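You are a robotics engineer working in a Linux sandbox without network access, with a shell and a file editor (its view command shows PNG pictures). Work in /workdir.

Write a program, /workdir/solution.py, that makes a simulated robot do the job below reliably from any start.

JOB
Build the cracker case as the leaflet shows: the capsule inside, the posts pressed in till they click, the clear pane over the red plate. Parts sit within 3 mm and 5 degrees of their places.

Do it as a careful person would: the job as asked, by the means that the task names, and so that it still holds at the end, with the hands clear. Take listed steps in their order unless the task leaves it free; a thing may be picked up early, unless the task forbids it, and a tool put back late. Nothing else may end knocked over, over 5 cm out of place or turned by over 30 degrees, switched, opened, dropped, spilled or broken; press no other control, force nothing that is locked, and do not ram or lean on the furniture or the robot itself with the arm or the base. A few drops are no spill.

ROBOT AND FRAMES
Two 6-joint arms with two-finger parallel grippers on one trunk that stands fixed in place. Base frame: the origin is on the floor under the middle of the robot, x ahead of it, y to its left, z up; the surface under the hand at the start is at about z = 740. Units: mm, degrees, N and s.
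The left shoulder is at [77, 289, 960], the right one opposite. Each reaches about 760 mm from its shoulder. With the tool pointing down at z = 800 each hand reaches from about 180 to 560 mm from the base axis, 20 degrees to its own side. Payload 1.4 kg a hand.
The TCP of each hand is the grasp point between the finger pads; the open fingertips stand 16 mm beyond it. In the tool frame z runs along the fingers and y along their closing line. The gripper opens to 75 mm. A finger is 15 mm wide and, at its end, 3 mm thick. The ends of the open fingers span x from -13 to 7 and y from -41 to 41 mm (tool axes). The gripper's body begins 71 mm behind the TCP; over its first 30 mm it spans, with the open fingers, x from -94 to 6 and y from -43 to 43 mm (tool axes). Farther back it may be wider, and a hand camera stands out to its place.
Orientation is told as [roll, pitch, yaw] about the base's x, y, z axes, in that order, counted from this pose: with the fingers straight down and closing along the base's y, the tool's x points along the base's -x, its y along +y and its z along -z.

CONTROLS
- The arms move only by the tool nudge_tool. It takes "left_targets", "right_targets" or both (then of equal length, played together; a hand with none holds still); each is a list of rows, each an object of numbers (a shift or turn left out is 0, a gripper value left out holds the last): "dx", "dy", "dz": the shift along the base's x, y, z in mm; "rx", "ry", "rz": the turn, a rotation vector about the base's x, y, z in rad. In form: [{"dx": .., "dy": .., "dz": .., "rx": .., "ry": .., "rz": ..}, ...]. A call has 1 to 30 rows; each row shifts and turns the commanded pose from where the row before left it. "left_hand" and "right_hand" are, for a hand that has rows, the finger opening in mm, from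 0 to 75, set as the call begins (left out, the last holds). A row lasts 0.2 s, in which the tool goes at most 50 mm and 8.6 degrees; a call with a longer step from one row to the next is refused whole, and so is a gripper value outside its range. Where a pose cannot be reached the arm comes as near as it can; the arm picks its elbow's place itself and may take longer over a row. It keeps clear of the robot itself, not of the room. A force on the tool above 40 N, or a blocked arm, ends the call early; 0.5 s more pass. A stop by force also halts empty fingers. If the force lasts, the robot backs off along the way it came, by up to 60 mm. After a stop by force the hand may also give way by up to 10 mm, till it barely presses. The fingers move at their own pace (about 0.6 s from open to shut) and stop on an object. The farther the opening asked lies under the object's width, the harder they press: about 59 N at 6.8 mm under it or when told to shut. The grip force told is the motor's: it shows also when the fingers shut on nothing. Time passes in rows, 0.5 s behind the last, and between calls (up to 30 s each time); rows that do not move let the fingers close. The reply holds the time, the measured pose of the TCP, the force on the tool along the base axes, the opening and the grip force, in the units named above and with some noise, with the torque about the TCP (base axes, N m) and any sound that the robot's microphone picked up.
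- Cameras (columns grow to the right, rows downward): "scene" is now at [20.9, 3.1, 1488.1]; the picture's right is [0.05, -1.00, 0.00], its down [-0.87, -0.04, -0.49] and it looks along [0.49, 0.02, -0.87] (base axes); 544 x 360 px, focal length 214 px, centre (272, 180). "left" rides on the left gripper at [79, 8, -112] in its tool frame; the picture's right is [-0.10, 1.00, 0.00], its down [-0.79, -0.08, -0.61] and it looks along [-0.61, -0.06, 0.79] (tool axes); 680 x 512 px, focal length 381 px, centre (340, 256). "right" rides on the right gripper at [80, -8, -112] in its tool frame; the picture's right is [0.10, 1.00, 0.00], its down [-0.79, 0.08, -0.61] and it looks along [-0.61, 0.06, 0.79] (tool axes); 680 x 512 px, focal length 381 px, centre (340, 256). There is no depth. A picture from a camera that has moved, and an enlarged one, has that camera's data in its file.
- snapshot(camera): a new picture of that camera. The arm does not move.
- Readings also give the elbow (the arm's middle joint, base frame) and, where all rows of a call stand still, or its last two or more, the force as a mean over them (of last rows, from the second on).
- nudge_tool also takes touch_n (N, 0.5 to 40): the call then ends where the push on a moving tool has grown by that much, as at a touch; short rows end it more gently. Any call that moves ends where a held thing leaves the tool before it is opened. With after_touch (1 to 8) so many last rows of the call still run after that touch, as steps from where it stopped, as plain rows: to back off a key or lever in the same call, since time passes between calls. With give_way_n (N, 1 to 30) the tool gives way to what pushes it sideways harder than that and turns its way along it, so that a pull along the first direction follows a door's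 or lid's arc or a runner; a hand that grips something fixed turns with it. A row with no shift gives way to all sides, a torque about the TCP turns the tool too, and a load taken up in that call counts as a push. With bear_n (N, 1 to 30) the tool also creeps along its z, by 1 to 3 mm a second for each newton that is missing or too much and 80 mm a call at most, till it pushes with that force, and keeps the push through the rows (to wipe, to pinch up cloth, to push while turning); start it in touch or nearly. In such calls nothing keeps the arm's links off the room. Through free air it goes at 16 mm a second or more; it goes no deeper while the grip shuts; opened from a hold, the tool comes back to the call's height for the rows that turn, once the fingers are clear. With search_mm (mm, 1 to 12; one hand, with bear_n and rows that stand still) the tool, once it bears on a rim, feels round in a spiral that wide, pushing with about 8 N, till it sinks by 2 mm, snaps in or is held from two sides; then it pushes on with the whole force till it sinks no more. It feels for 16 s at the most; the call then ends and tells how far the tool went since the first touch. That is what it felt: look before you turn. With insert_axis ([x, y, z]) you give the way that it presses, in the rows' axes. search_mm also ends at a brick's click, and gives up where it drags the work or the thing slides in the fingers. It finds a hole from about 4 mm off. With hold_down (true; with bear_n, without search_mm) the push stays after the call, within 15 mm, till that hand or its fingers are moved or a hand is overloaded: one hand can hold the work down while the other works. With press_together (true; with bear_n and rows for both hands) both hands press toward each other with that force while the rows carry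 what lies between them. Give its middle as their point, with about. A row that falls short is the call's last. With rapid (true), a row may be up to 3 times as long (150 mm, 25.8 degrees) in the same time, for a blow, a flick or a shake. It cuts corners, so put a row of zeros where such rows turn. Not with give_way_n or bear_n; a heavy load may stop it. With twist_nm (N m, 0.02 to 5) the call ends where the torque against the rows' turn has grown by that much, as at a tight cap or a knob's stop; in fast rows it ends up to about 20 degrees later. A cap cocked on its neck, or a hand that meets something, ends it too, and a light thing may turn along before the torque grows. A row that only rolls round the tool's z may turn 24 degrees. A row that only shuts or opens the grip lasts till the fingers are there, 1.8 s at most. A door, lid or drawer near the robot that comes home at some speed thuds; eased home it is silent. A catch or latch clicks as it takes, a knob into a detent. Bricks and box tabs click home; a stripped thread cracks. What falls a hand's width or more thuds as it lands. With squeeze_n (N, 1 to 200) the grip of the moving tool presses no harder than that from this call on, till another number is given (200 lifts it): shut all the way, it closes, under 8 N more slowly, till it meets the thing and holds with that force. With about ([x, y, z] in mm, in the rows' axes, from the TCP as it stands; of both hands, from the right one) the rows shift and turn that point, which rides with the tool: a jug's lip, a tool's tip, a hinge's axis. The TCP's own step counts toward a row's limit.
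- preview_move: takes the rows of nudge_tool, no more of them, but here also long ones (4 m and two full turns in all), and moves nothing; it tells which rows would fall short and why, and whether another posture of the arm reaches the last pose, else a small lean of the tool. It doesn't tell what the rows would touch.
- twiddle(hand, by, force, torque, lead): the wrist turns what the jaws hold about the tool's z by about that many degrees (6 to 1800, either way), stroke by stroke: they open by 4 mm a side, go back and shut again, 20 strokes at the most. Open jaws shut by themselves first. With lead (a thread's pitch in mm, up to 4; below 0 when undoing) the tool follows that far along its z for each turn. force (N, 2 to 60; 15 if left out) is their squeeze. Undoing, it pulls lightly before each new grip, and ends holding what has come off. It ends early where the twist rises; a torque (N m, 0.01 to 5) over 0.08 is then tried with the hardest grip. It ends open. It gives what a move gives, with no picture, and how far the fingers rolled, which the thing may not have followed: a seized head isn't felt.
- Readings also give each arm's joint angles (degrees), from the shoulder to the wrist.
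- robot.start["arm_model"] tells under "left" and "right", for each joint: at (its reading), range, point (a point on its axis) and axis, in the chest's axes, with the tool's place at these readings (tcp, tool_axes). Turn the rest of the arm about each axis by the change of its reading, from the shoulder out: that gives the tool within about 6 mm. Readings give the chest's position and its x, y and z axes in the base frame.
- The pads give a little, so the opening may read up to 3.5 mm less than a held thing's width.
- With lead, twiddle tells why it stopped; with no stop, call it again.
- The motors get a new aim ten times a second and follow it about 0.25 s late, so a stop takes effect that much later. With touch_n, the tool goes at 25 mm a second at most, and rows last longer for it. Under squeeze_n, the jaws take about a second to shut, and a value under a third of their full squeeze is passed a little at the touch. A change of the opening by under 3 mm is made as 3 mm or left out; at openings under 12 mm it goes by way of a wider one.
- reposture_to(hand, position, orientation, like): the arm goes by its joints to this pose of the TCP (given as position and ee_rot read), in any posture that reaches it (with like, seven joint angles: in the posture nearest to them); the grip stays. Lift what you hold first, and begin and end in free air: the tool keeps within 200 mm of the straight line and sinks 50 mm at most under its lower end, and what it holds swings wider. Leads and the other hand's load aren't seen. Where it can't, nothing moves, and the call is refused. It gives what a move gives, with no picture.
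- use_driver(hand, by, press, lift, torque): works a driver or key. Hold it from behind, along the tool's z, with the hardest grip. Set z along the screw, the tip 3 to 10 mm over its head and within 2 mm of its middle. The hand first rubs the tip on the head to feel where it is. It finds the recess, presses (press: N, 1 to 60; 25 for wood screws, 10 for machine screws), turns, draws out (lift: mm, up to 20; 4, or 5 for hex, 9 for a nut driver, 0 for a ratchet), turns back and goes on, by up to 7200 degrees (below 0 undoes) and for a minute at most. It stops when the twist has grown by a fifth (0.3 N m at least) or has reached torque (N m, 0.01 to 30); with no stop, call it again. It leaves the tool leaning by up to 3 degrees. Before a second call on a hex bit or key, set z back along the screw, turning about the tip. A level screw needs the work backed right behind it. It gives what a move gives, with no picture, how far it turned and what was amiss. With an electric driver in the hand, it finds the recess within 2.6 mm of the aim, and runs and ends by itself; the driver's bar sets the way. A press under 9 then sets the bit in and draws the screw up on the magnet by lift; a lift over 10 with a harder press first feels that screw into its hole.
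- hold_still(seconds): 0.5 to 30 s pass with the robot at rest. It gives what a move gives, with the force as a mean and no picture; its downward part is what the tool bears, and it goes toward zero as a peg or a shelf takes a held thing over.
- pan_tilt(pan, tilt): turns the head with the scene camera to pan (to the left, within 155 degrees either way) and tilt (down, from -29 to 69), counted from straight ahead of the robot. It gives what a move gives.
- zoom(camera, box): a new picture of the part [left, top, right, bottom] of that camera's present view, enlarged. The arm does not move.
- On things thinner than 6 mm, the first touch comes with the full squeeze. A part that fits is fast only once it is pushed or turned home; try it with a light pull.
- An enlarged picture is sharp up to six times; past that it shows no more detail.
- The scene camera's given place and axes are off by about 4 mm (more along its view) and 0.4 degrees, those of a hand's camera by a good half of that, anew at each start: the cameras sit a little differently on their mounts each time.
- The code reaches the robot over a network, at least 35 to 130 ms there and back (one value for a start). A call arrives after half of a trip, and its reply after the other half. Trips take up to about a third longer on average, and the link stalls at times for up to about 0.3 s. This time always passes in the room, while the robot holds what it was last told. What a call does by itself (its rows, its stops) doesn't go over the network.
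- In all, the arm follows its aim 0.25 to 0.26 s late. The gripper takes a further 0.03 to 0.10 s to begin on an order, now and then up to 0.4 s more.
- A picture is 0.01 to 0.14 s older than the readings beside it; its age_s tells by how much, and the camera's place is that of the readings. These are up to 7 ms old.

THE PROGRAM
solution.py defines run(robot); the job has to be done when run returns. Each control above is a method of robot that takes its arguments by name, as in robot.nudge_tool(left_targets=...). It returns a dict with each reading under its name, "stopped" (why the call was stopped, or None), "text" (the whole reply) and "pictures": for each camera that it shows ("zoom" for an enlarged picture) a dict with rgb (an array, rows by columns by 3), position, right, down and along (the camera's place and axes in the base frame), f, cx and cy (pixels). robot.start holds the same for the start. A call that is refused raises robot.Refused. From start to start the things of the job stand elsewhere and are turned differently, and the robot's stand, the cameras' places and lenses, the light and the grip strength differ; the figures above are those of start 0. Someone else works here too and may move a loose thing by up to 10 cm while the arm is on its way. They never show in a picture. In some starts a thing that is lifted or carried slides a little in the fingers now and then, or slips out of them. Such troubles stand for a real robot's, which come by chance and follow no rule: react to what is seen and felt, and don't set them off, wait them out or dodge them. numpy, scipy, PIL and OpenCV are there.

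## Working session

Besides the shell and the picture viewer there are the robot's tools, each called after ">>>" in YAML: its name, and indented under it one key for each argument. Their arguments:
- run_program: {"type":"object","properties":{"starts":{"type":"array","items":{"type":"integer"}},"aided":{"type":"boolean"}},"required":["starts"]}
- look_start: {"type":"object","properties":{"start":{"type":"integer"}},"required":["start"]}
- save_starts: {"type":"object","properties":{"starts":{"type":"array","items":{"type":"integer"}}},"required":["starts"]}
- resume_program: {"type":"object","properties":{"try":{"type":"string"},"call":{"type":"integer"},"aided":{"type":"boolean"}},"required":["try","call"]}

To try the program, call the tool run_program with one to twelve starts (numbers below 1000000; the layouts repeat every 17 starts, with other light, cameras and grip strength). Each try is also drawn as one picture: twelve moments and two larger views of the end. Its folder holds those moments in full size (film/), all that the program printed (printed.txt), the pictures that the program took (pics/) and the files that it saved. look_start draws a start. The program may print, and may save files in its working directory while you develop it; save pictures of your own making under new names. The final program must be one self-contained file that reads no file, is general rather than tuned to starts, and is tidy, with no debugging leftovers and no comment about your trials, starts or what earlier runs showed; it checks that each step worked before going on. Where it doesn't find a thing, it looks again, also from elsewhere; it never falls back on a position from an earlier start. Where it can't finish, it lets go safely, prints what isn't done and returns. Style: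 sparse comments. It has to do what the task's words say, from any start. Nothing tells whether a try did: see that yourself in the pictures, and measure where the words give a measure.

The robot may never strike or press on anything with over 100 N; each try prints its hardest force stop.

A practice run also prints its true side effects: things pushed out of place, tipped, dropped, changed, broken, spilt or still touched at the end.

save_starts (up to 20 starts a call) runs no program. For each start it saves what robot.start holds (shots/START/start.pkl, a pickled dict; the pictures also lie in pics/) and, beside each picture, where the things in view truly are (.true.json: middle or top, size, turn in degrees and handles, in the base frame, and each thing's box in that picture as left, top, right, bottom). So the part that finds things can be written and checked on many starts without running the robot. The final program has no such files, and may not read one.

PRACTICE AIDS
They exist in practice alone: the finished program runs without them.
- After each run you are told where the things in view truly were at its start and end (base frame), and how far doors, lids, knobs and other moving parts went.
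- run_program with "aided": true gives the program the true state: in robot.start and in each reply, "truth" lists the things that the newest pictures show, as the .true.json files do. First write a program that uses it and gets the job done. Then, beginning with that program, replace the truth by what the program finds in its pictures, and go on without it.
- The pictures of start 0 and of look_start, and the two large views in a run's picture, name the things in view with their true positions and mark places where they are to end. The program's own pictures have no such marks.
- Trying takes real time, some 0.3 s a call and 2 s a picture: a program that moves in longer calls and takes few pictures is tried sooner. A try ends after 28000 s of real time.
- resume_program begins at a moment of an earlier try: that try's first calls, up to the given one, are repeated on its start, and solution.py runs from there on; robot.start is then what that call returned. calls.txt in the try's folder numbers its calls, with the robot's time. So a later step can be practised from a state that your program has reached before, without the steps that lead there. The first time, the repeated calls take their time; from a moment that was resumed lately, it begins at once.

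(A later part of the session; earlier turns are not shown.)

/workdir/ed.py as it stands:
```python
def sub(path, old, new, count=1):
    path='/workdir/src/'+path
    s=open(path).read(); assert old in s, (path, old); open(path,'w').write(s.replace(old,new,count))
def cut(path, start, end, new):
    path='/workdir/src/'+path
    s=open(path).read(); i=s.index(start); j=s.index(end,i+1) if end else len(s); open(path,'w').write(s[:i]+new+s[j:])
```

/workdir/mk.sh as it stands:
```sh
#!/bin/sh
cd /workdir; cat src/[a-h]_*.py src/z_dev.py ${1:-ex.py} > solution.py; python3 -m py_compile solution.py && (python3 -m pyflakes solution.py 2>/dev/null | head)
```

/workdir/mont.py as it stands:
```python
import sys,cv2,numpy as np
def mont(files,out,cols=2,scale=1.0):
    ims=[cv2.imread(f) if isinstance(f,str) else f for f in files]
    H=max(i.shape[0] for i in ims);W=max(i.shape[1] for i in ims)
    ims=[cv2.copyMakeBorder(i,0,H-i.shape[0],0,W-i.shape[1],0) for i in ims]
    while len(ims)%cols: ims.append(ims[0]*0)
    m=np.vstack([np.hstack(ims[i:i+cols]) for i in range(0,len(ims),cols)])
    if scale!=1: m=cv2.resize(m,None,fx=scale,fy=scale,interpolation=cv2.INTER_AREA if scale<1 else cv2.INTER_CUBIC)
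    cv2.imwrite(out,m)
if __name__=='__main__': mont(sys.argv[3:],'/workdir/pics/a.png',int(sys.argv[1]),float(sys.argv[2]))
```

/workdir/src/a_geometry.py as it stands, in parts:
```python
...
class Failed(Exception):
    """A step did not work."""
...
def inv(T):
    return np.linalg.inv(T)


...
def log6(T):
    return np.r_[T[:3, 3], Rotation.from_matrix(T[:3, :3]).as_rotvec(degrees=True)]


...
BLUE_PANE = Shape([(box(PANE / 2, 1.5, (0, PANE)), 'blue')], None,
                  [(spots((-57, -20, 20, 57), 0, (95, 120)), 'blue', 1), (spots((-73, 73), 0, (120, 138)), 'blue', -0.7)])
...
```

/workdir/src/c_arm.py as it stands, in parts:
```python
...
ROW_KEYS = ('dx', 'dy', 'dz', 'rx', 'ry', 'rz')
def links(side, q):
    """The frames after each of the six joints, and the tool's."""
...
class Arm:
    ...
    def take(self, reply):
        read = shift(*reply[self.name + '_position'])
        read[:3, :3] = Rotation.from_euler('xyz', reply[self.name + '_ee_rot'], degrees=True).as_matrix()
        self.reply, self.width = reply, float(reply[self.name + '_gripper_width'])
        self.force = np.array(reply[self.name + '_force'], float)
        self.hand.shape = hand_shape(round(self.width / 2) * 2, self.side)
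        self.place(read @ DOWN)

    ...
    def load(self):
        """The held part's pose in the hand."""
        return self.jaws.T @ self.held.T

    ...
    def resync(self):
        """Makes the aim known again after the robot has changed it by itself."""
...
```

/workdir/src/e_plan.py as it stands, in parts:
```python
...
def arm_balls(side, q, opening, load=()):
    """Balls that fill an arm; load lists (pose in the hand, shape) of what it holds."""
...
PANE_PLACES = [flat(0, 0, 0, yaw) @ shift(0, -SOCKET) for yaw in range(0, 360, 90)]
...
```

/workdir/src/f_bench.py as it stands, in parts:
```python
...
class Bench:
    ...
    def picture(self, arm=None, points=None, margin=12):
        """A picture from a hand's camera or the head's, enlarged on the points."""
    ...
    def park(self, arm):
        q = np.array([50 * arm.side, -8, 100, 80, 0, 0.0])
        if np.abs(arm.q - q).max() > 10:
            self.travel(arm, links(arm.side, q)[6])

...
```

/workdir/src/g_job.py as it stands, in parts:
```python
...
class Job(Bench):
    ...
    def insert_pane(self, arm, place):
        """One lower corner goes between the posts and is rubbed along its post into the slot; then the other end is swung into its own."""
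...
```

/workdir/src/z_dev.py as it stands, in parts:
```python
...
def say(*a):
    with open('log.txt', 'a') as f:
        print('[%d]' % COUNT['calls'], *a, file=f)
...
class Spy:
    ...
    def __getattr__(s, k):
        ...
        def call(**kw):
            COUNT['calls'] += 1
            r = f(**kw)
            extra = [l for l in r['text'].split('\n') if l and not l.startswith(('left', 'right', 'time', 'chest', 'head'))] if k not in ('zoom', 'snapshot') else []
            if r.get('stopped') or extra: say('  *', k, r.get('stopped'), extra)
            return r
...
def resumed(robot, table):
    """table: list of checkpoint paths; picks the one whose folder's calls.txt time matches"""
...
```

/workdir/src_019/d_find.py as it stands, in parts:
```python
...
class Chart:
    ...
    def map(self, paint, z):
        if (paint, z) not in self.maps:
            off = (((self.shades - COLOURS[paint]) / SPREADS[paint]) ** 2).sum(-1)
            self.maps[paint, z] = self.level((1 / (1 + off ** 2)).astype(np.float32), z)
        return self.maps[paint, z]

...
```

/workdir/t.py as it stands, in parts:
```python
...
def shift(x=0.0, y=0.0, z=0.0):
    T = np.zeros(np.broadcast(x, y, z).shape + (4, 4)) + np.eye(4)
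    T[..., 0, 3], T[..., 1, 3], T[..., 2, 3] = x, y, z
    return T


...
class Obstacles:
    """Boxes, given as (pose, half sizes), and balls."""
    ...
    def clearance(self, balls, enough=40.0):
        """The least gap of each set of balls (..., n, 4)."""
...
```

View /workdir/runs/020_start35/film.png

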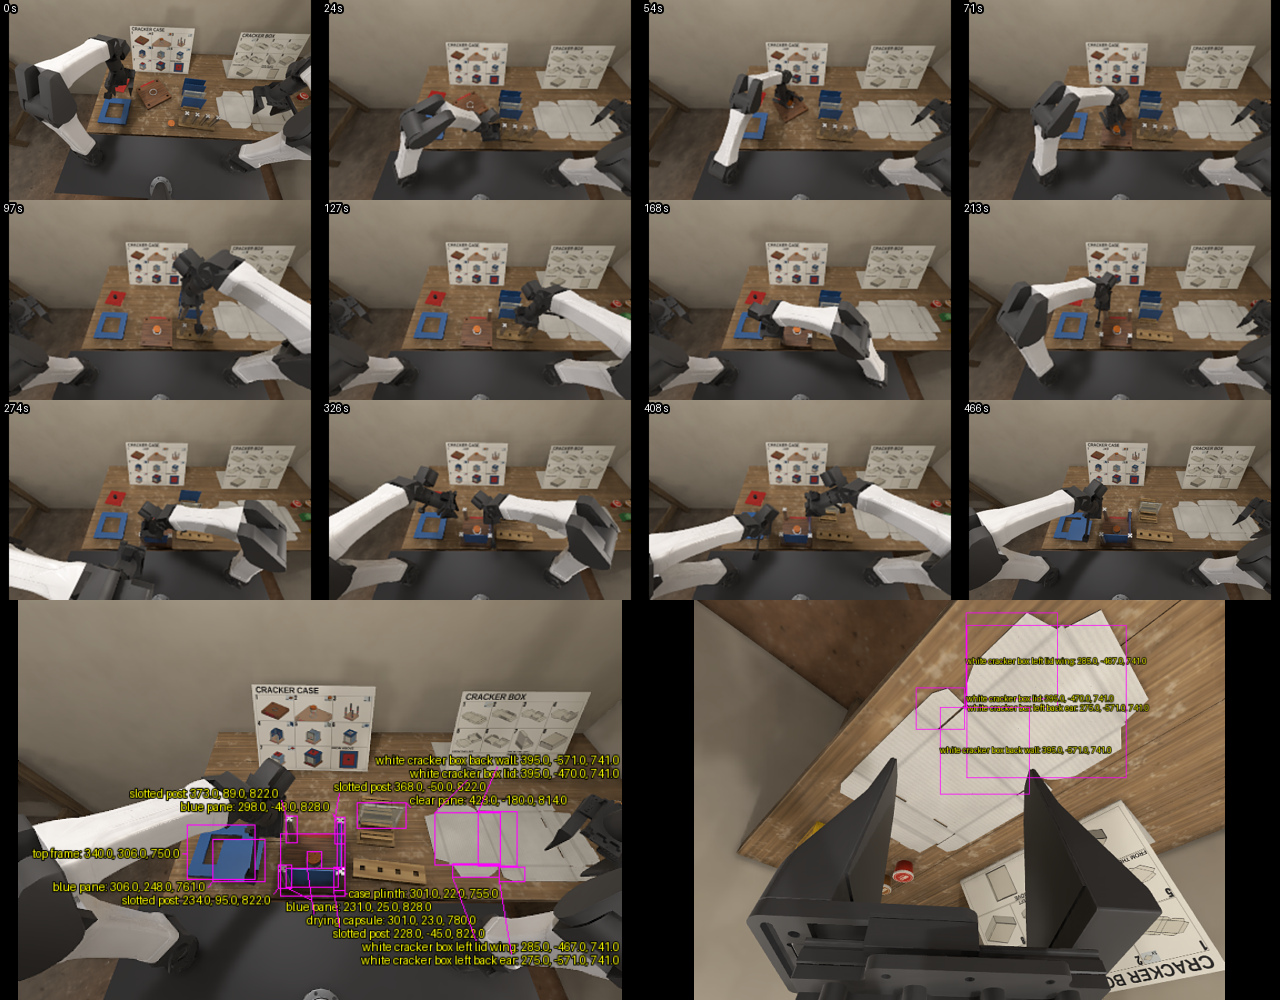

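```bash
cd /workdir; cat pl.py; awk -F'[][]' '$2>=186 && $2<=222' runs/020_start35/log.txt | cut -c1-220; python3 pl.py 020_start35 188 222
```

```text
import pickle,numpy as np,sys
np.set_printoptions(precision=2,suppress=True,linewidth=200,formatter={'float':lambda v:'%6.2f'%v})
L=pickle.load(open(sys.argv[1]+'/log.pkl','rb')); a,b=int(sys.argv[2]),int(sys.argv[3])
for e in L:
    if e[0]=='play' and a<=e[10]<=b: print('%3d'%e[10],e[1][0],'dt',e[4]-e[3],'dq',e[5]-e[2],'lead',e[4]-e[5],'Fz %.1f'%e[6][2],(e[7] or '')[-4:])
[190] fit 55 0.5s  plin:0.84/0.80 pane:0.71/0.34
[190] placed a blue pane [-0.   0.3  0.1  0.   0.1  0.1]
[190] == checkpoint set_pane sim 333 real 477
[190] choose [2.7] (0,) 0
[190] take a blue pane left tilt 32 [-14.   0. 115.] place [ 70.  -0.   0.  -0.  -0. -90.]
[193] fit 56 0.2s  pane:0.83/0.56 <left hand 1.2mm 0.3d>
[195] fit 57 0.3s  pane:0.81/0.56
[199] at grasp [ 31.3  10.4 -19.   -0.7  -0.    0.3]
[200] width 2.1
[203] watch 2.205455667234917 90.0 50.0 280.0 44.136713572226014
[206] fit 58 0.4s  plin:0.83/0.77 pane:0.92/0.87 <left hand 1.1mm 0.3d> <ight hand 2.3mm 0.1d>
[206] ends [ 53.2 -39.7  18.1 -74.  -38.5  32.1] [-0.2  6.2 -0.5] [-0.3  0.6  0.7]
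[209] fit 59 0.5s  plin:0.83/0.77 pane:0.93/0.94
[209] line_up [ -1.8 -35.2  -5.8] [-0.3 -0.9 -0.6] inhand [ 50.2   0.1 115.2] jaws [-4.6  0.3  0. ]
[212] fit 60 0.5s  plin:0.82/0.76 pane:0.96/0.97
[212] line_up [ -3.  -34.5  -3.9] [-0.3 -0.5 -0.3] inhand [ 50.    0.1 115.2] jaws [-4.6  0.3 -0. ]
[215] fit 61 0.4s  plin:0.83/0.76 pane:0.95/0.95
[215] line_up [ -2.2 -33.7  -3. ] [-1.  -0.4 -0.1] inhand [ 49.8   0.2 114.9] jaws [-4.6  0.3 -0. ]
[218] fit 62 0.4s  plin:0.83/0.77 pane:0.96/0.97
[218] line_up [ -2.4 -32.4  -3.2] [-1.4  0.  -0. ] inhand [ 49.6   0.2 115.1] jaws [-4.6  0.3 -0. ]
[221] fit 63 0.5s  plin:0.84/0.79 pane:0.98/0.98 <left hand 1.1mm 0.3d>
[221] ends [ 66.5 -30.5  -8.1 -60.7 -30.1   6.2] [-1.4  6.4 -0.1] [ 0.2  1.  -1.6]Traceback (most recent call last):
  File "/workdir/pl.py", line 3, in <module>
    L=pickle.load(open(sys.argv[1]+'/log.pkl','rb')); a,b=int(sys.argv[2]),int(sys.argv[3])
                  ~~~~^^^^^^^^^^^^^^^^^^^^^^^^^^^^^
FileNotFoundError: [Errno 2] No such file or directory: '020_start35/log.pkl'
```

```bash
cd /workdir; python3 - <<'E'
import pickle,numpy as np
np.set_printoptions(precision=1,suppress=True,linewidth=200,formatter={'float':lambda v:'%6.1f'%v})
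L=pickle.load(open('runs/020_start35/log.pkl','rb'))
for e in L:
    if e[0]=='play' and 160<=e[10]<=212 and e[1]=='left': print('%3d'%e[10],e[1][0],'q',e[5],'lead',e[4]-e[5],'F',e[6][:3],(e[7] or '')[-4:])
E
sed -n 190,200p runs/020_start35/calls.txt
```

```text
167 l q [ -20.8  -11.2  118.9   48.4  -45.4  -60.4] lead [  -8.8   -0.2    0.3   -7.6    3.6   10.3] F [   0.6    0.8   -0.3] 
192 l q [ -48.4   47.4   54.7   53.3  -23.4  -44.6] lead [  -3.5    9.5  -17.5    7.0    1.7    3.3] F [  -3.7    5.0   -1.7] 
194 l q [ -48.6   46.8   58.6   49.7  -23.2  -44.8] lead [  -3.6    8.8  -16.0    6.2    1.8    3.8] F [  -3.4    4.3   -0.5] 
196 l q [ -48.8   47.2   57.4   50.5  -23.0  -44.3] lead [  -3.4    8.5  -15.4    6.1    1.5    3.3] F [   1.9   -1.6    0.4] 
197 l q [ -48.5   48.4   63.3   42.9  -22.9  -44.8] lead [  -3.4    7.9  -14.4    5.2    1.5    3.5] F [  -3.6    4.2   -0.5] 
198 l q [ -48.4   48.8   62.8   43.2  -22.9  -45.0] lead [  -3.4    7.6  -14.1    5.7    1.5    3.6] F [  -3.5    3.4   -1.1] 
199 l q [ -48.3   49.0   62.6   43.5  -22.7  -44.8] lead [  -3.5    7.5  -13.9    5.5    1.3    3.5] F [  -5.1    4.7    0.4] 
200 l q [ -48.4   49.0   62.3   44.3  -23.2  -44.7] lead [  -3.5    7.5  -13.6    4.7    1.8    3.4] F [  -3.4    3.3    0.0] 
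201 l q [ -45.1   42.6   65.2   49.8  -24.1  -48.0] lead [  -3.5    5.0  -12.0    3.8    1.3    3.5] F [  -0.1    0.8   -3.1] pane
203 l q [ -54.7  -21.6  114.7   59.9   29.8   43.2] lead [  -7.2    7.8   -6.4    2.4    3.9    7.8] F [  -0.3    0.6    0.7] pane
207 l q [ -54.9  -20.8  121.2   53.2   30.1   43.8] lead [  -6.5    6.8   -6.0    2.1    3.6    7.1] F [  -0.5   -0.6    0.2] pane
210 l q [ -55.3  -20.8  120.7   53.6   30.6   44.3] lead [  -6.6    7.5   -6.2    2.4    3.7    7.3] F [  -0.1    0.3    1.1] pane
190 333.5 s snapshot
191 339.1 s nudge_tool
192 343.7 s nudge_tool
193 343.8 s snapshot
194 346.2 s nudge_tool
195 346.3 s snapshot
196 349.2 s nudge_tool
197 351.8 s nudge_tool
198 353.8 s nudge_tool
199 356.1 s nudge_tool
200 357.6 s nudge_tool
```

```bash
cd /workdir; grep -v "fit \|line_up\|ends\|width\|checkpoint\|snap" runs/020_start36/log.txt | cut -c1-170; grep -c line_up runs/020_start36/log.txt; grep checkpoint runs/020_start36/log.txt | tail -1; python3 - <<'E'
import pickle,numpy as np
np.set_printoptions(precision=1,suppress=True,linewidth=200,formatter={'float':lambda v:'%6.1f'%v})
L=pickle.load(open('runs/020_start36/log.pkl','rb'))
d=np.array([e[4]-e[5] for e in L if e[0]=='play' and np.abs(e[4]-e[3]).max()>15])
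print(len(d),d.min(0),d.max(0))
E
```

```text
[10] choose [2.] (0,) 0
[10] take the capsule right tilt 20 [ 0.  0. 29.] place [0. 0. 0. 0. 0. 0.]
[15] at grasp [-0.5  1.3 -1.3 -0.1 -0.2 -0. ]
[24] entered -1.9269842656040055 [-0.3 -1.6  2. ]
[28] placed the capsule [ 0.3  0.3 -0.8 -0.   2.1  0. ]
[28] plinth [428.6  33.7 764.2] 7.011740991528905 -> [388.   19.7 764.2] -1.9882590084710952
[28] ring left 0.5969789987591958 0.0
[36] at grasp [-0.1  0.2  0.7 -0.1  0.1  0. ]
[38] slide [-16.1  -5.2   1.   -1.1   2.9  -0.4] [ 5.  -0.8  0.1] [-1.4 -0.2  1.3  3.9 -3.9 -0.6]
[39] slide [-7.8 -3.1  1.1 -0.9  2.3  0.5] [4.8 0.1 1.2] [-1.   0.   0.6  3.4 -2.3 -0.8]
[40] slide [-7.5 -2.8  1.  -0.7  1.8  0.3] [ 3.5 -2.4  1.5] [-0.9 -0.2  0.9  2.5 -1.1 -1.1]
[41] slide [-6.9 -2.7  1.4 -0.5  1.3  0.2] [ 5.3 -3.7  2. ] [-0.8 -0.2  0.9  1.8 -0.2 -1.4]
[45] plinth off goal [-6.8 -1.7  0.3 -0.   0.   0.7]
[45] choose [1.  0.4 0.3 0.4 1.7 0.6 0.5 0.5 2.  0.6 0.5 0.6 2.2 0.7 0.5 0.7] (0, 1, 3, 2) 3
[45] take a post right tilt 12 [  0.   0. 118.] place [-70. -70.   0.  -0.  -0. -90.]
[51] at grasp [ 0.9 -2.2  0.2  0.1 -0.1  0.2]
[60] entered 2.523594276752192 [0.1 0.4 7. ]
[61] press 17 [-0.1 -2.2 17.2] [-0.1 -3.1 -0.8]
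[65] placed a post [-0.1 -0.2  0.3 -0.2  0.1  0.2]
[65] choose [1.  0.4 0.4 1.7 0.5 0.5 2.  0.6 0.6] (0, 1, 2) 1
[65] take a post right tilt 20 [  0.   0. 118.] place [-70.  70.   0.  -0.  -0. -90.]
[68] at grasp [-0.4 -1.1 -1.4  0.3  0.2 -0.2]
[79] entered 0.9736404441915738 [ 0.2 -0.4  4.1]
[80] press 17 [-0.1 -2.5 17.3] [ 1.6 -2.5 -2.8]
[84] placed a post [-0.3 -0.   0.2 -0.   0.1  0.1]
[84] choose [0.9 0.4 1.8 0.4] (0, 1) 1
[84] take a post right tilt 20 [  0.   0. 118.] place [ 70. -70.   0.  -0.  -0. -90.]
[89] at grasp [-1.3 -0.2 -1.1 -0.  -0.2  0.2]
[98] entered -0.18790300513114744 [ 0.7 -0.3  6.2]
[99] press 17 [-1.6 -1.7 15. ] [-0.6 -4.5 -4.3]
[103] placed a post [ 0.2  0.3  0.1 -0.1 -0.1 -0.1]
[103] choose [0.9] (0,) 0
[103] take a post left tilt 28 [  0.   0. 118.] place [70. 70.  0.  0.  0.  0.]
[108] at grasp [ 1.6 -0.1  1.5 -0.1  0.2 -0.1]
[117] entered -0.13725800295060253 [-0.3 -0.7  5.8]
[118] press 17 [-1.  -1.1 16.1] [-5.   1.3 -4.5]
[122] placed a post [0.3 0.2 0.2 0.  0.3 0.2]
[122] rack [  0. -38.   0.   0.   0. -10.]
[122] rack grasp right 1.7051700783155044 -67.04907799300581 7.999999999999972
[129] at grasp [-0.5 -2.4 -0.7  0.5 -0.   0.1]
[131] slide [  3.8 -10.1  -0.7  -1.3  -0.5   0.1] [ 3.8 -1.   1.2] [ 0.4 -0.5  1.3  4.5  1.  -1.4]
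[132] slide [ 4.3 -9.6 -0.6 -1.2 -0.7 -0. ] [ 3.1 -0.9  1.6] [ 0.4 -0.3  1.1  3.6  0.9 -1.4]
[133] slide [ 3.6 -8.3 -0.5 -1.  -0.6 -0.1] [ 2.3 -0.4  2.8] [ 0.3 -0.1  0.9  2.8  0.9 -1.3]
[137] rack off goal [ 2.  -4.  -0.1  0.1 -0.1 -0.1]
[137] choose [3.3 3.5 1.6 3.4 3.6 1.8 3.6 3.8 2.3] (2, 0, 1) 0
[137] take a blue pane right tilt 24 [  0.   0. 115.] place [-70.   0.   0.  -0.  -0. -90.]
[142] at grasp [-0.9 -0.9 -0.6  0.2  0.2 -0.2]
[145] watch 3.270086481017078 345.0 50.0 280.0 35.16921447848884
[172] placed a blue pane [-0.4  0.1  0.7 -0.1  0.2  0.1]
[172] choose [3.4 3.6 3.7 3.8] (0, 1) 0
[172] take a blue pane right tilt 48 [  0.   0. 115.] place [ 70.  -0.   0.  -0.  -0. -90.]
[179] at grasp [-0.8 -1.6 -1.6  0.1  0.2  0. ]
[182] watch 2.5499193876778183 345.0 50.0 280.0 41.38285777445766
[212] placed a blue pane [ 0.2  0.3  0.3 -0.2 -0.1 -0.1]
[212] choose [3.4] (0,) 0
[212] take a blue pane right tilt 48 [  0.   0. 115.] place [  0.  70.   0.   0.   0. 180.]
[220] at grasp [ 1.  -0.2  1.2 -0.1 -0.1  0.2]
[224] watch 3.087564987520064 300.0 50.0 340.0 67.60730437050437
[251] placed a blue pane [-0.  -0.   0.8  0.1  0.   0.1]
[251] choose [1.4] (0,) 0
[251] take the clear pane right tilt 24 [  0.   0. 115.] place [  0. -70.   0.   0.   0. 180.]
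[258] at grasp [-0.  -1.6 -0.5  0.3  0.5 -0.2]
[261] watch 2.177068931534252 270.0 50.0 280.0 43.51061736355295
[285] placed the clear pane [ 0.   0.5  0.6 -0.1  0.   0.1]
[285] choose [1.8] (0,) 0
[285] take the top frame left tilt 10 [ 0. 68. 23.] place [  0.    0.  118.5   0.    0.    0. ]
[291] at grasp [ 0.6 -0.   0.5  0.4 -0.2  0. ]
[294] watch 2.1750954077990334 90.0 38.0 280.0 48.291968927669785
[307] entered -1.0854508110879806 [ 0.1 -1.5  2.6]
[312] placed the top frame [-0.1  0.7  0.   0.1  0.  -0.1]
[312] choose [1.9] (0,) 0
[312] take the lid left tilt 40 [ 0.  0. 32.] place [  0.    0.  131.5   0.    0.    0. ]
[321] at grasp [-0.5 -2.  -0.2  0.3 -0.2 -0.1]
[324] watch 2.2049066348765614 75.0 50.0 340.0 70.0
[337] entered 0.2184319342117078 [-0.4 -0.6  2.3]
[342] placed the lid [-0.   0.7  0.8  0.3  0.1  0.1]
24
[342] == checkpoint set_cover sim 570 real 797
48 [  -0.5   -1.4   -1.1   -1.9   -1.1   -0.9] [   0.4    1.2    1.1    0.4    0.9    0.6]
```

```bash
cd /workdir; python3 - <<'E'
from ed import *
sub('z_dev.py',"not l.startswith(('left', 'right', 'time', 'chest', 'head'))","l.split(':')[0] not in r")
sub('z_dev.py',"            if r.get('stopped') or extra: say(","            extra = [l for l in extra if 'snap' not in l]\n            if r.get('stopped') or extra: say(")
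E
cat > ex.py <<'E'

def run(robot):
    robot=Spy(robot)
    j=resumed(robot,['020_start35/ck_156_set_pane.pkl']); L,R=j.arms
    arm, place = j.take([p for p in j.panes if p.shape is BLUE_PANE], PANE_PLACES[1:])
    def stop(self,*a,**k): raise Failed('x')
    Job.measure=stop
    try: j.insert_pane(arm, place)
    except Failed: pass
    say(L.reply['text']); say('L',L.q,L.told,'R',R.q)
    pickle.dump((L.q,L.told,R.q,L.width,R.width),open('q.pkl','wb'))
    d=log6(L.aim@inv(L.read)); 
    s=(L.aim-L.read)[:3,3]
    say(robot.preview_move(left_targets=[dict(dx=float(s[0]),dy=float(s[1]),dz=float(s[2]))])['text'])
    j.picture(None)
E
./mk.sh
```

```text
(no output)
```

>>> resume_program:
  try: "020_start35"
  call: 156

```text
start 35: the program ran to its end; ended at 307 s after 11 calls; force stops 0; side effects: cc side0 is still touched; picture: runs/021_start35/film.png
truly, at the start (base frame, mm): case plinth middle [480.0, 73.0, 755.0], turned 123.0 degrees; blue pane middle [515.0, -188.0, 814.0], turned -96.0 degrees; blue pane middle [381.0, -174.0, 814.0], turned -96.0 degrees; blue pane middle [470.0, -184.0, 814.0], turned -96.0 degrees; clear pane middle [426.0, -179.0, 814.0], turned -96.0 degrees; drying capsule middle [267.0, -49.0, 756.0], turned 70.0 degrees; top frame middle [340.0, 306.0, 750.0], turned -92.0 degrees; case lid middle [548.0, 325.0, 758.0], turned 79.0 degrees; slotted post middle [282.0, -121.0, 820.0], turned -96.0 degrees; slotted post middle [277.0, -173.0, 820.0], turned -96.0 degrees; slotted post middle [271.0, -225.0, 820.0], turned -96.0 degrees; slotted post middle [266.0, -277.0, 820.0], turned -96.0 degrees; white cracker box left lid wing middle [285.0, -467.0, 741.0], turned to 0.0 degrees (shut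 90.0, open 0.0); white cracker box left back ear middle [275.0, -571.0, 741.0], turned to 0.0 degrees (shut 90.0, open 0.0); white cracker box lid middle [395.0, -470.0, 741.0], turned to 0.0 degrees (shut 90.0, open 0.0); white cracker box lid flap middle [395.0, -374.0, 741.0], turned to 0.0 degrees (shut 90.0, open 0.0)
truly, at the end (base frame, mm): case plinth middle [301.0, 22.0, 755.0], turned 88.0 degrees; blue pane middle [295.0, -48.0, 988.0], turned 178.0 degrees; blue pane middle [381.0, -174.0, 814.0], turned -96.0 degrees; blue pane middle [231.0, 25.0, 828.0], turned -92.0 degrees; clear pane middle [426.0, -179.0, 814.0], turned -96.0 degrees; drying capsule middle [301.0, 23.0, 780.0], turned 72.0 degrees; top frame middle [340.0, 306.0, 750.0], turned -92.0 degrees; case lid middle [548.0, 325.0, 758.0], turned 79.0 degrees; slotted post middle [374.0, 89.0, 822.0], turned -2.0 degrees; slotted post middle [368.0, -51.0, 822.0], turned 178.0 degrees; slotted post middle [228.0, -45.0, 822.0], turned -92.0 degrees; slotted post middle [234.0, 95.0, 822.0], turned -2.0 degrees; post holder middle [274.0, -199.0, 751.0], turned -96.0 degrees; pane holder middle [448.0, -181.0, 757.0], turned -96.0 degrees
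truly, parts that move: white cracker box left lid wing turns from 90 (shut) to 0 (open) degrees: 0 at the start, 0 to 0 on the way, 0 at the end; white cracker box left back ear turns from 90 (shut) to 0 (open) degrees: 0 at the start, 0 to 0 on the way, 0 at the end; white cracker box lid turns from 90 (shut) to 0 (open) degrees: 0 at the start, 0 to 0 on the way, 0 at the end; white cracker box lid flap turns from 90 (shut) to 0 (open) degrees: 0 at the start, 0 to 0 on the way, 0 at the end; white cracker box left side turns from 90 (shut) to 0 (open) degrees: 0 at the start, 0 to 0 on the way, 0 at the end; white cracker box back wall turns from 90 (shut) to 0 (open) degrees: -0 at the start, -0 to -0 on the way, -0 at the end; white cracker box right lid wing turns from 90 (shut) to 0 (open) degrees: 0 at the start, 0 to 0 on the way, 0 at the end
```

```bash
cd /workdir; cut -c1-400 runs/021_start35/log.txt | tail -42; ls runs/021_start35/pics
```

```text
[156] choose [2.8 1.6 5.2 1.6] (0, 1) 1
[156] take a blue pane right tilt 24 [  0.   0. 115.] place [-70.   0.   0.   0.   0.  90.]
[160] fit 47 0.4s  pane:0.80/0.66
[161] at grasp [-0.2 -1.4 -0.6 -0.  -0.3  0.5]
[162] width 2.1
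[164] watch 2.253806282910171 270.0 50.0 280.0 42.762565928996665
[165] time_s: 306.7
left_position: [297.7, 110.9, 992.3]
left_ee_rot: [2.6, -49.9, -92.3]
left_force: [2.6, -0.2, 1.4]
left_ft_torque: [0.01, 0.0, 0.03]
left_gripper_width: 34.3
left_gripper_force: 0.0
left_joint angles: [21.0, -11.1, 0.0, 119.1, 47.8, 44.8, -59.9]
left_elbow: [30.9, 311.2, 1218.8]
right_position: [292.9, -49.8, 1041.4]
right_ee_rot: [-1.2, -30.8, 0.2]
right_force: [1.8, -0.1, 0.2]
right_ft_torque: [0.01, 0.03, 0.02]
right_gripper_width: 2.1
right_gripper_force: 53.2
right_joint angles: [53.8, 5.3, 0.0, 86.1, 70.1, 115.2, 49.8]
right_elbow: [85.9, -264.0, 1223.1]
left joints allow a turn about the tool's z of: [50.0, -190.0]
chest position: [0.1, -0.0, 959.9]
chest axes: [[1.0, 0.0, 0.0], [0.0, 1.0, 0.0], [0.0, 0.0, 1.0]]
head pan, tilt: [0.1, 56.0]
[165] L [-21.1 -11.1 119.1  47.9 -45.2 -59.9] [-29.6 -11.4 119.2  40.7 -41.8 -50.1] R [ 53.9   5.3  86.   70.2 -25.2 -49.9]
[166] every row is in reach
188_left.json
188_left.png
192_right.json
192_right.png
201_scene.json
201_scene.png
```

```bash
cd /workdir; python3 - <<'E'
import pickle,numpy as np
np.set_printoptions(precision=1,suppress=True,linewidth=200,formatter={'float':lambda v:'%6.1f'%v})
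L=pickle.load(open('runs/020_start35/log.pkl','rb'))
for e in L:
    if e[0]=='play' and 116<=e[10]<=168 and (e[1]=='left' or 128<e[10]<136): print('%3d'%e[10],e[1][0],'q',e[5],'lead',e[4]-e[5],'F',e[6][:3],(e[7] or '')[-4:])
E
sed -n 129,134p runs/020_start35/calls.txt; python3 - <<'E'
import pickle
s=pickle.load(open('/workdir/shots/0/start.pkl','rb'))
print([ (j['range']) for j in s['arm_model']['left']['joints']] if 'joints' in s['arm_model']['left'] else s['arm_model']['left'])
E
```

```text
117 l q [ -35.6   18.6  104.0   39.8   11.4   30.0] lead [   0.1    1.4    1.5   -0.4    0.3   -0.0] F [   0.5   -1.4    7.2] post
118 l q [ -35.6   18.6  104.6   39.4   11.1   29.9] lead [   0.2    4.7    3.4    2.7   -0.0    0.1] F [  -2.2   -0.9   17.7] post
119 l q [ -35.7   18.4  104.5   39.3   11.3   30.0] lead [   0.0   -0.1    0.3   -0.4   -0.1   -0.2] F [   1.2   -3.0    1.8] post
120 l q [ -35.7   18.4  104.6   39.3   11.3   30.1] lead [   0.0   -0.2    0.2   -0.4   -0.1   -0.3] F [   0.5   -1.0   -0.2] 
121 l q [ -35.7   15.8   97.5   48.9   11.3   30.0] lead [   0.1   -0.7   -0.3   -0.1   -0.1   -0.2] F [   0.0   -0.3   -1.5] 
123 l q [  49.1   -8.6  100.2   78.8    0.7   -0.9] lead [   0.1   -0.4    0.3    0.3   -0.3    0.1] F [  -0.1   -0.2    0.0] 
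129 r q [  12.7   34.4   85.7   52.4   22.9   71.7] lead [  -0.0    0.9   -0.3    0.5    0.4   -0.4] F [  -0.8    0.8   -0.1] 
130 r q [  12.7   32.8   79.5   60.9   22.9   71.6] lead [   0.1   -0.9   -1.0    0.6    0.2   -0.3] F [   0.8    0.7   -1.2] pane
131 r q [  58.6    4.4   87.5   60.0   14.4   27.0] lead [  -0.2    0.6   -0.2   -0.2    0.4    0.1] F [  -0.1    2.8    2.8] pane
133 l q [-102.6  -18.2  122.8   72.2   49.9   85.3] lead [   0.0    8.6   -7.5   -1.9    0.6   -0.5] F [   0.2    0.4   -0.8] 
158 l q [  52.7   -2.0   95.6   77.7    0.4   -4.3] lead [  -3.6   -6.6    4.9    1.4    0.0    3.5] F [  -0.3   -2.3   -1.2] 
167 l q [ -20.8  -11.2  118.9   48.4  -45.4  -60.4] lead [  -8.8   -0.2    0.3   -7.6    3.6   10.3] F [   0.6    0.8   -0.3] 
129 233.9 s nudge_tool
130 235.9 s nudge_tool
131 242.6 s nudge_tool
132 249.4 s nudge_tool
133 250.8 s nudge_tool
134 250.9 s snapshot
{'at': [31.61, 16.65, 0.0, 88.99, 74.15, 90.36, 31.55], 'range': [[-148.0, 173.0], [-88.0, 118.0], [0.0, 0.0], [2.0, 175.0], [-88.0, 88.0], [2.0, 178.0], [-118.0, 118.0]], 'point': [[60.0, 300.0, -40.9], [77.0, 289.5, 0.0], [77.0, 289.5, 0.0], [141.5, 249.8, 252.9], [356.2, 117.7, 244.6], [390.0, 96.9, 170.8], [356.6, 117.7, 135.3]], 'axis': [[0.0, 0.0, -1.0], [0.5241, 0.8517, 0.0], [0.0, 0.0, 0.0], [0.5241, 0.8517, 0.0], [0.5241, 0.8517, 0.0], [0.8517, -0.5241, 0.0036], [-0.0063, -0.0035, 1.0]], 'slides': [False, False, False, False, False, False, False], 'tcp': [313.5, 118.2, 4.1], 'tool_axes': [[-1.0, 0.0011, -0.0063], [0.001, 1.0, 0.0035], [0.0063, 0.0035, -1.0]]}
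```

```bash
cd /workdir; cat > ex.py <<'E'

def run(robot):
    robot=Spy(robot)
    j=Job(robot); L,R=j.arms
    for a in j.arms: a.resync(); j.park(a)
    rng=np.random.default_rng(0)
    out=[]
    n=0
    while n<150:
        q=np.array([rng.uniform(-120,-55),rng.uniform(-35,35),rng.uniform(70,140),rng.uniform(30,85),rng.uniform(-70,70),rng.uniform(-100,100)])
        b=arm_balls(1,q,30); T=links(1,q)[6]
        d=(np.hypot(b[:,0],b[:,1])-b[:,3]); k=d.argmin()
        low=(b[:,2]-b[:,3]).min()
        if not (0<d[k]<130) or low<930: continue
        n+=1
        q1=q.copy(); q1[0]=-20
        poses=[links(1,x)[6] for x in np.vstack([np.linspace(L.told,q1,5)[1:],np.linspace(q1,q,16)[1:]])]
        rows=[];aim=L.aim
        for p in poses:
            rows.append(dict(zip(ROW_KEYS,map(float,np.r_[p[:3,3]-aim[:3,3],Rotation.from_matrix(p[:3,:3]@aim[:3,:3].T).as_rotvec()])))); aim=p
        t=robot.r.preview_move(left_targets=rows)['text']
        say('%4.0f'%d[k],k,b[k,:3],q,t[:260].replace('\n',' '))
E
./mk.sh
```

```text
(no output)
```

>>> run_program:
  starts: [0]

```text
start 0: the program ran to its end; ended at 21 s after 154 calls; force stops 0; side effects: none; picture: runs/022_start0/film.png
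truly, at the start (base frame, mm): case plinth middle [524.0, -29.0, 755.0], turned 154.0 degrees; blue pane middle [576.0, -266.0, 814.0], turned -85.0 degrees; blue pane middle [441.0, -277.0, 814.0], turned -85.0 degrees; blue pane middle [531.0, -270.0, 814.0], turned -85.0 degrees; clear pane middle [486.0, -273.0, 814.0], turned -85.0 degrees; drying capsule middle [311.0, -65.0, 756.0], turned 99.0 degrees; top frame middle [399.0, 218.0, 750.0], turned 164.0 degrees; case lid middle [654.0, 306.0, 758.0], turned -67.0 degrees; slotted post middle [353.0, -143.0, 820.0], turned -98.0 degrees; slotted post middle [346.0, -195.0, 820.0], turned -98.0 degrees; slotted post middle [339.0, -246.0, 820.0], turned -98.0 degrees; slotted post middle [331.0, -298.0, 820.0], turned -98.0 degrees; white cracker box left lid wing middle [335.0, -517.0, 741.0], turned to 0.0 degrees (shut 90.0, open 0.0); white cracker box left back ear middle [325.0, -621.0, 741.0], turned to 0.0 degrees (shut 90.0, open 0.0); white cracker box lid middle [445.0, -520.0, 741.0], turned to 0.0 degrees (shut 90.0, open 0.0); white cracker box lid flap middle [445.0, -424.0, 741.0], turned to 0.0 degrees (shut 90.0, open 0.0)
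truly, at the end (base frame, mm): case plinth middle [524.0, -29.0, 755.0], turned 154.0 degrees; blue pane middle [576.0, -266.0, 814.0], turned -85.0 degrees; blue pane middle [441.0, -277.0, 814.0], turned -85.0 degrees; blue pane middle [531.0, -270.0, 814.0], turned -85.0 degrees; clear pane middle [486.0, -273.0, 814.0], turned -85.0 degrees; drying capsule middle [311.0, -65.0, 756.0], turned 99.0 degrees; top frame middle [399.0, 218.0, 750.0], turned 164.0 degrees; case lid middle [654.0, 306.0, 758.0], turned -67.0 degrees; slotted post middle [353.0, -143.0, 820.0], turned -98.0 degrees; slotted post middle [346.0, -195.0, 820.0], turned -98.0 degrees; slotted post middle [339.0, -246.0, 820.0], turned -98.0 degrees; slotted post middle [331.0, -298.0, 820.0], turned -98.0 degrees; white cracker box left lid wing middle [335.0, -517.0, 741.0], turned to 0.0 degrees (shut 90.0, open 0.0); white cracker box left back ear middle [325.0, -621.0, 741.0], turned to 0.0 degrees (shut 90.0, open 0.0); white cracker box lid flap middle [445.0, -424.0, 741.0], turned to 0.0 degrees (shut 90.0, open 0.0); white cracker box lid middle [445.0, -520.0, 741.0], turned to 0.0 degrees (shut 90.0, open 0.0)
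truly, parts that move: white cracker box left lid wing turns from 90 (shut) to 0 (open) degrees: 0 at the start, 0 to 0 on the way, 0 at the end; white cracker box left back ear turns from 90 (shut) to 0 (open) degrees: 0 at the start, 0 to 0 on the way, 0 at the end; white cracker box lid turns from 90 (shut) to 0 (open) degrees: 0 at the start, 0 to 0 on the way, 0 at the end; white cracker box lid flap turns from 90 (shut) to 0 (open) degrees: 0 at the start, 0 to 0 on the way, 0 at the end
```

```bash
cd /workdir; grep -v "every row" runs/022_start0/log.txt | sort -k2 -n -r | cut -c1-250 | head -14; echo; grep "every row" runs/022_start0/log.txt | sort -k2 -n | cut -c1-120 | head -12; grep -vc "every row" runs/022_start0/log.txt
```

```text
[4]   98 64 [  -9.5  139.9 1329.4] [-113.4  -16.6   76.9   80.3  -68.8  -29.8] left hand would fall short: row 16, 17 (row 16: the arm would meet the robot's body; short by 28.0 mm and 6.0 degrees; another posture of the arm reaches the last pose)
[4]   72 67 [ -47.6   80.1 1268.4] [-116.6  -19.4   75.8   38.3  -52.5  -25.3] left hand would fall short: row 13, 14, 15, 16, 17, 18, 19 (row 13: the arm would meet the robot's body; short by 25.0 mm and 5.0 degrees; another posture of the arm reach
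[4]   70 64 [ -53.6   98.3 1325. ] [-119.4   -9.4   75.5   65.9  -31.7   40.5] left hand would fall short: row 13, 14, 15, 16, 17, 18, 19 (row 13: the arm would meet the robot's body; short by 3.0 mm and 1.0 degrees; another posture of the arm reache
[4]   66 64 [ -10.6  107.7 1256.6] [-110.1  -21.   100.3   58.2  -42.8   56. ] left hand would fall short: row 13, 14, 15, 16, 17, 18, 19 (row 13: the arm would meet the robot's body; short by 12.0 mm and 3.0 degrees; no clear posture reaches the las
[4]   58 7 [ -16.4  102.3 1202.9] [-111.1  -13.1  120.1   79.6  -22.2  -52.2] left hand would fall short: row 18, 19 (row 18: the arm would meet the robot's body; short by 15.0 mm and 5.0 degrees; no clear posture reaches the last pose from here; it 
[4]   52 7 [ -77.    60.3 1252.4] [-119.8    1.2   96.1   78.6  -23.2   32.5] left hand would fall short: row 14, 15, 16, 17, 18, 19 (row 14: the arm would meet the robot's body; short by 32.0 mm and 7.0 degrees; no clear posture reaches the last pos
[4]   45 56 [ -49.8   42.9 1103.9] [-104.5  -26.6  124.7   42.5  -45.6   14.2] left hand would fall short: row 14, 15, 16, 17, 18, 19 (row 14: the arm would meet the robot's body; short by 14.0 mm and 3.0 degrees; no clear posture reaches the last po
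[4]   43 56 [ -22.    60.  1212.3] [-99.8 -30.3 105.4  48.8 -46.7  44.5] left hand would fall short: row 14, 15, 16, 17, 18, 19 (row 14: the arm would meet the robot's body; short by 16.0 mm and 3.0 degrees; another posture of the arm reaches the las
[4]   42 55 [  32.1   54.1 1005.3] [-114.6  -12.4  134.9   56.    55.4   -8.1] left hand would fall short: row 17, 18, 19 (row 17: the arm would meet the robot's body; short by 9.0 mm and 2.0 degrees; no clear posture reaches the last pose from here;
[4]   40 62 [  -8.    60.8 1180.8] [-98.2 -24.5 101.5  73.8 -37.7 -89.6] left hand would fall short: row 18, 19 (row 18: the arm would meet the robot's body; short by 18.0 mm and 4.0 degrees; no clear posture reaches the last pose from here)
[4]   39 64 [ -79.4   13.6 1296.5] [-115.9    4.1   71.3   53.6  -11.9  -82.9] left hand would fall short: row 17, 18, 19 (row 17: the arm would meet the robot's body; short by 48.0 mm and 6.0 degrees; no clear posture reaches the last pose from here
[4]   39 64 [ -50.4   63.1 1307.2] [-114.9   -8.2   81.5   50.9  -68.2   65.6] left hand would fall short: row 12, 13, 14, 15, 16, 17, 18, 19 (row 12: the arm would meet the robot's body; short by 6.0 mm and 1.0 degrees; no clear posture reaches the 
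[4]   37 7 [ -77.4   28.8 1313.6] [-116.9   10.9   70.8   32.9  -66.8   14.6] left hand would fall short: row 16, 17, 18, 19 (row 16: the arm would meet the robot's body; short by 47.0 mm and 6.0 degrees; no clear posture reaches the last pose from h
[4]   36 67 [  45.7   34.5 1325.7] [-97.1 -22.1  73.2  48.1 -61.2 -64.8] left hand would fall short: row 16, 17, 18, 19 (row 16: the arm would meet the robot's body; short by 20.0 mm and 4.0 degrees; another posture of the arm reaches the last pose)

[4]    0 53 [   8.7  -11.3 1297.2] [-80.9  -8.3  70.6  54.7 -32.2  99.1] every row is in reach
[4]    2 10 [ -2.6   2.6 978.2] [-70.7   2.5 117.1  69.  -41.2  85.3] every row is in reach
[4]    7 54 [  12.7   24.9 1069.8] [-83.7  -7.9 113.7  62.6 -22.4 -39.4] every row is in reach
[4]    8 11 [   4.4    9.9 1168.4] [-112.8  -32.7  107.    43.7   19.4  -40.9] every row is in reach
[4]    8 33 [   6.    -7.  1160.5] [-64.7  -4.9  93.8  79.3 -58.   93.8] every row is in reach
[4]    8 56 [  24.4   15.7 1045.1] [-87.7  -4.5 112.1  76.8 -29.2 -46.5] every row is in reach
[4]    8 6 [  47.7  -24.6 1228.3] [-92.2  24.   75.7  78.1  61.8 -47.6] every row is in reach
[4]    9 37 [  10.6   -3.8 1061.7] [-86.8  -0.2  87.1  75.4  -9.3  69.1] every row is in reach
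[4]   12 67 [  22.9   23.9 1313.6] [-71.1   0.9  71.5  42.2 -40.9  78.5] every row is in reach
[4]   18 60 [  35.2  -15.6 1116. ] [-80.7  -3.5 100.9  47.8 -31.   -3. ] every row is in reach
[4]   22 64 [  62.2   15.9 1203.5] [-89.6  -9.7 106.7  31.6  62.8 -57.8] every row is in reach
[4]   22 67 [  28.3  -32.2 1097.5] [-79.9  30.5  74.3  60.  -38.9  40.4] every row is in reach
45
```

```bash
cd /workdir; cat src/[a-e]_*.py > t.py; cat >> t.py <<'E'
import re
np.set_printoptions(precision=0,suppress=True,linewidth=200)
D=[]
for l in open('runs/022_start0/log.txt'):
    m=re.findall(r'\[([^\]]*)\]',l); q=np.array(m[2].split(),float); ok='every row' in l
    D.append((q,ok,l))
best=[]
for x1 in (-60,-40,-20,0):
  for hy in (30,50,70):
   for hx,hz in ((40,1330),(60,1380),(80,1300)):
    O=Obstacles([(shift(x1-100,0,1200),(100,hy,330)),(shift(-30,0,hz+100),(hx+30,70,100))])
    g=np.array([O.clearance(arm_balls(1,q,30)[None],100.)[0] for q,_,_ in D]); ok=np.array([d[1] for d in D])
    thr=g[~ok].max(); best.append(((g[ok]<thr).sum(),thr,x1,hy,hx,hz))
print(sorted(best)[:6])
for q,ok,l in D:
    if not ok and q[0]>-92: print(q,l.split('short:')[1][:120])
E
python3 t.py
```

```text
[(np.int64(23), np.float64(25.527297973632812), -40, 70, 60, 1380), (np.int64(28), np.float64(37.639793395996094), -60, 70, 60, 1380), (np.int64(29), np.float64(27.779495239257812), -40, 50, 40, 1330), (np.int64(29), np.float64(47.99604797363281), -60, 30, 60, 1380), (np.int64(30), np.float64(25.527297973632812), -40, 70, 40, 1330), (np.int64(30), np.float64(44.287574768066406), -60, 50, 60, 1380)]
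[-81. -11.  97.  79. -38.  25.]  row 19 (row 19: the arm would meet the robot's body; short by 3.0 mm and 1.0 degrees; no clear posture reaches the last
[-89.   3.  90.  55. -64.  62.]  row 17, 18, 19 (row 17: the arm would meet the robot's body; short by 17.0 mm and 3.0 degrees; no clear posture reaches
[-77.   2.  99.  49. -64.  97.]  row 19 (row 19: the arm would meet the robot's body; short by 9.0 mm and 1.0 degrees; no clear posture reaches the last
```

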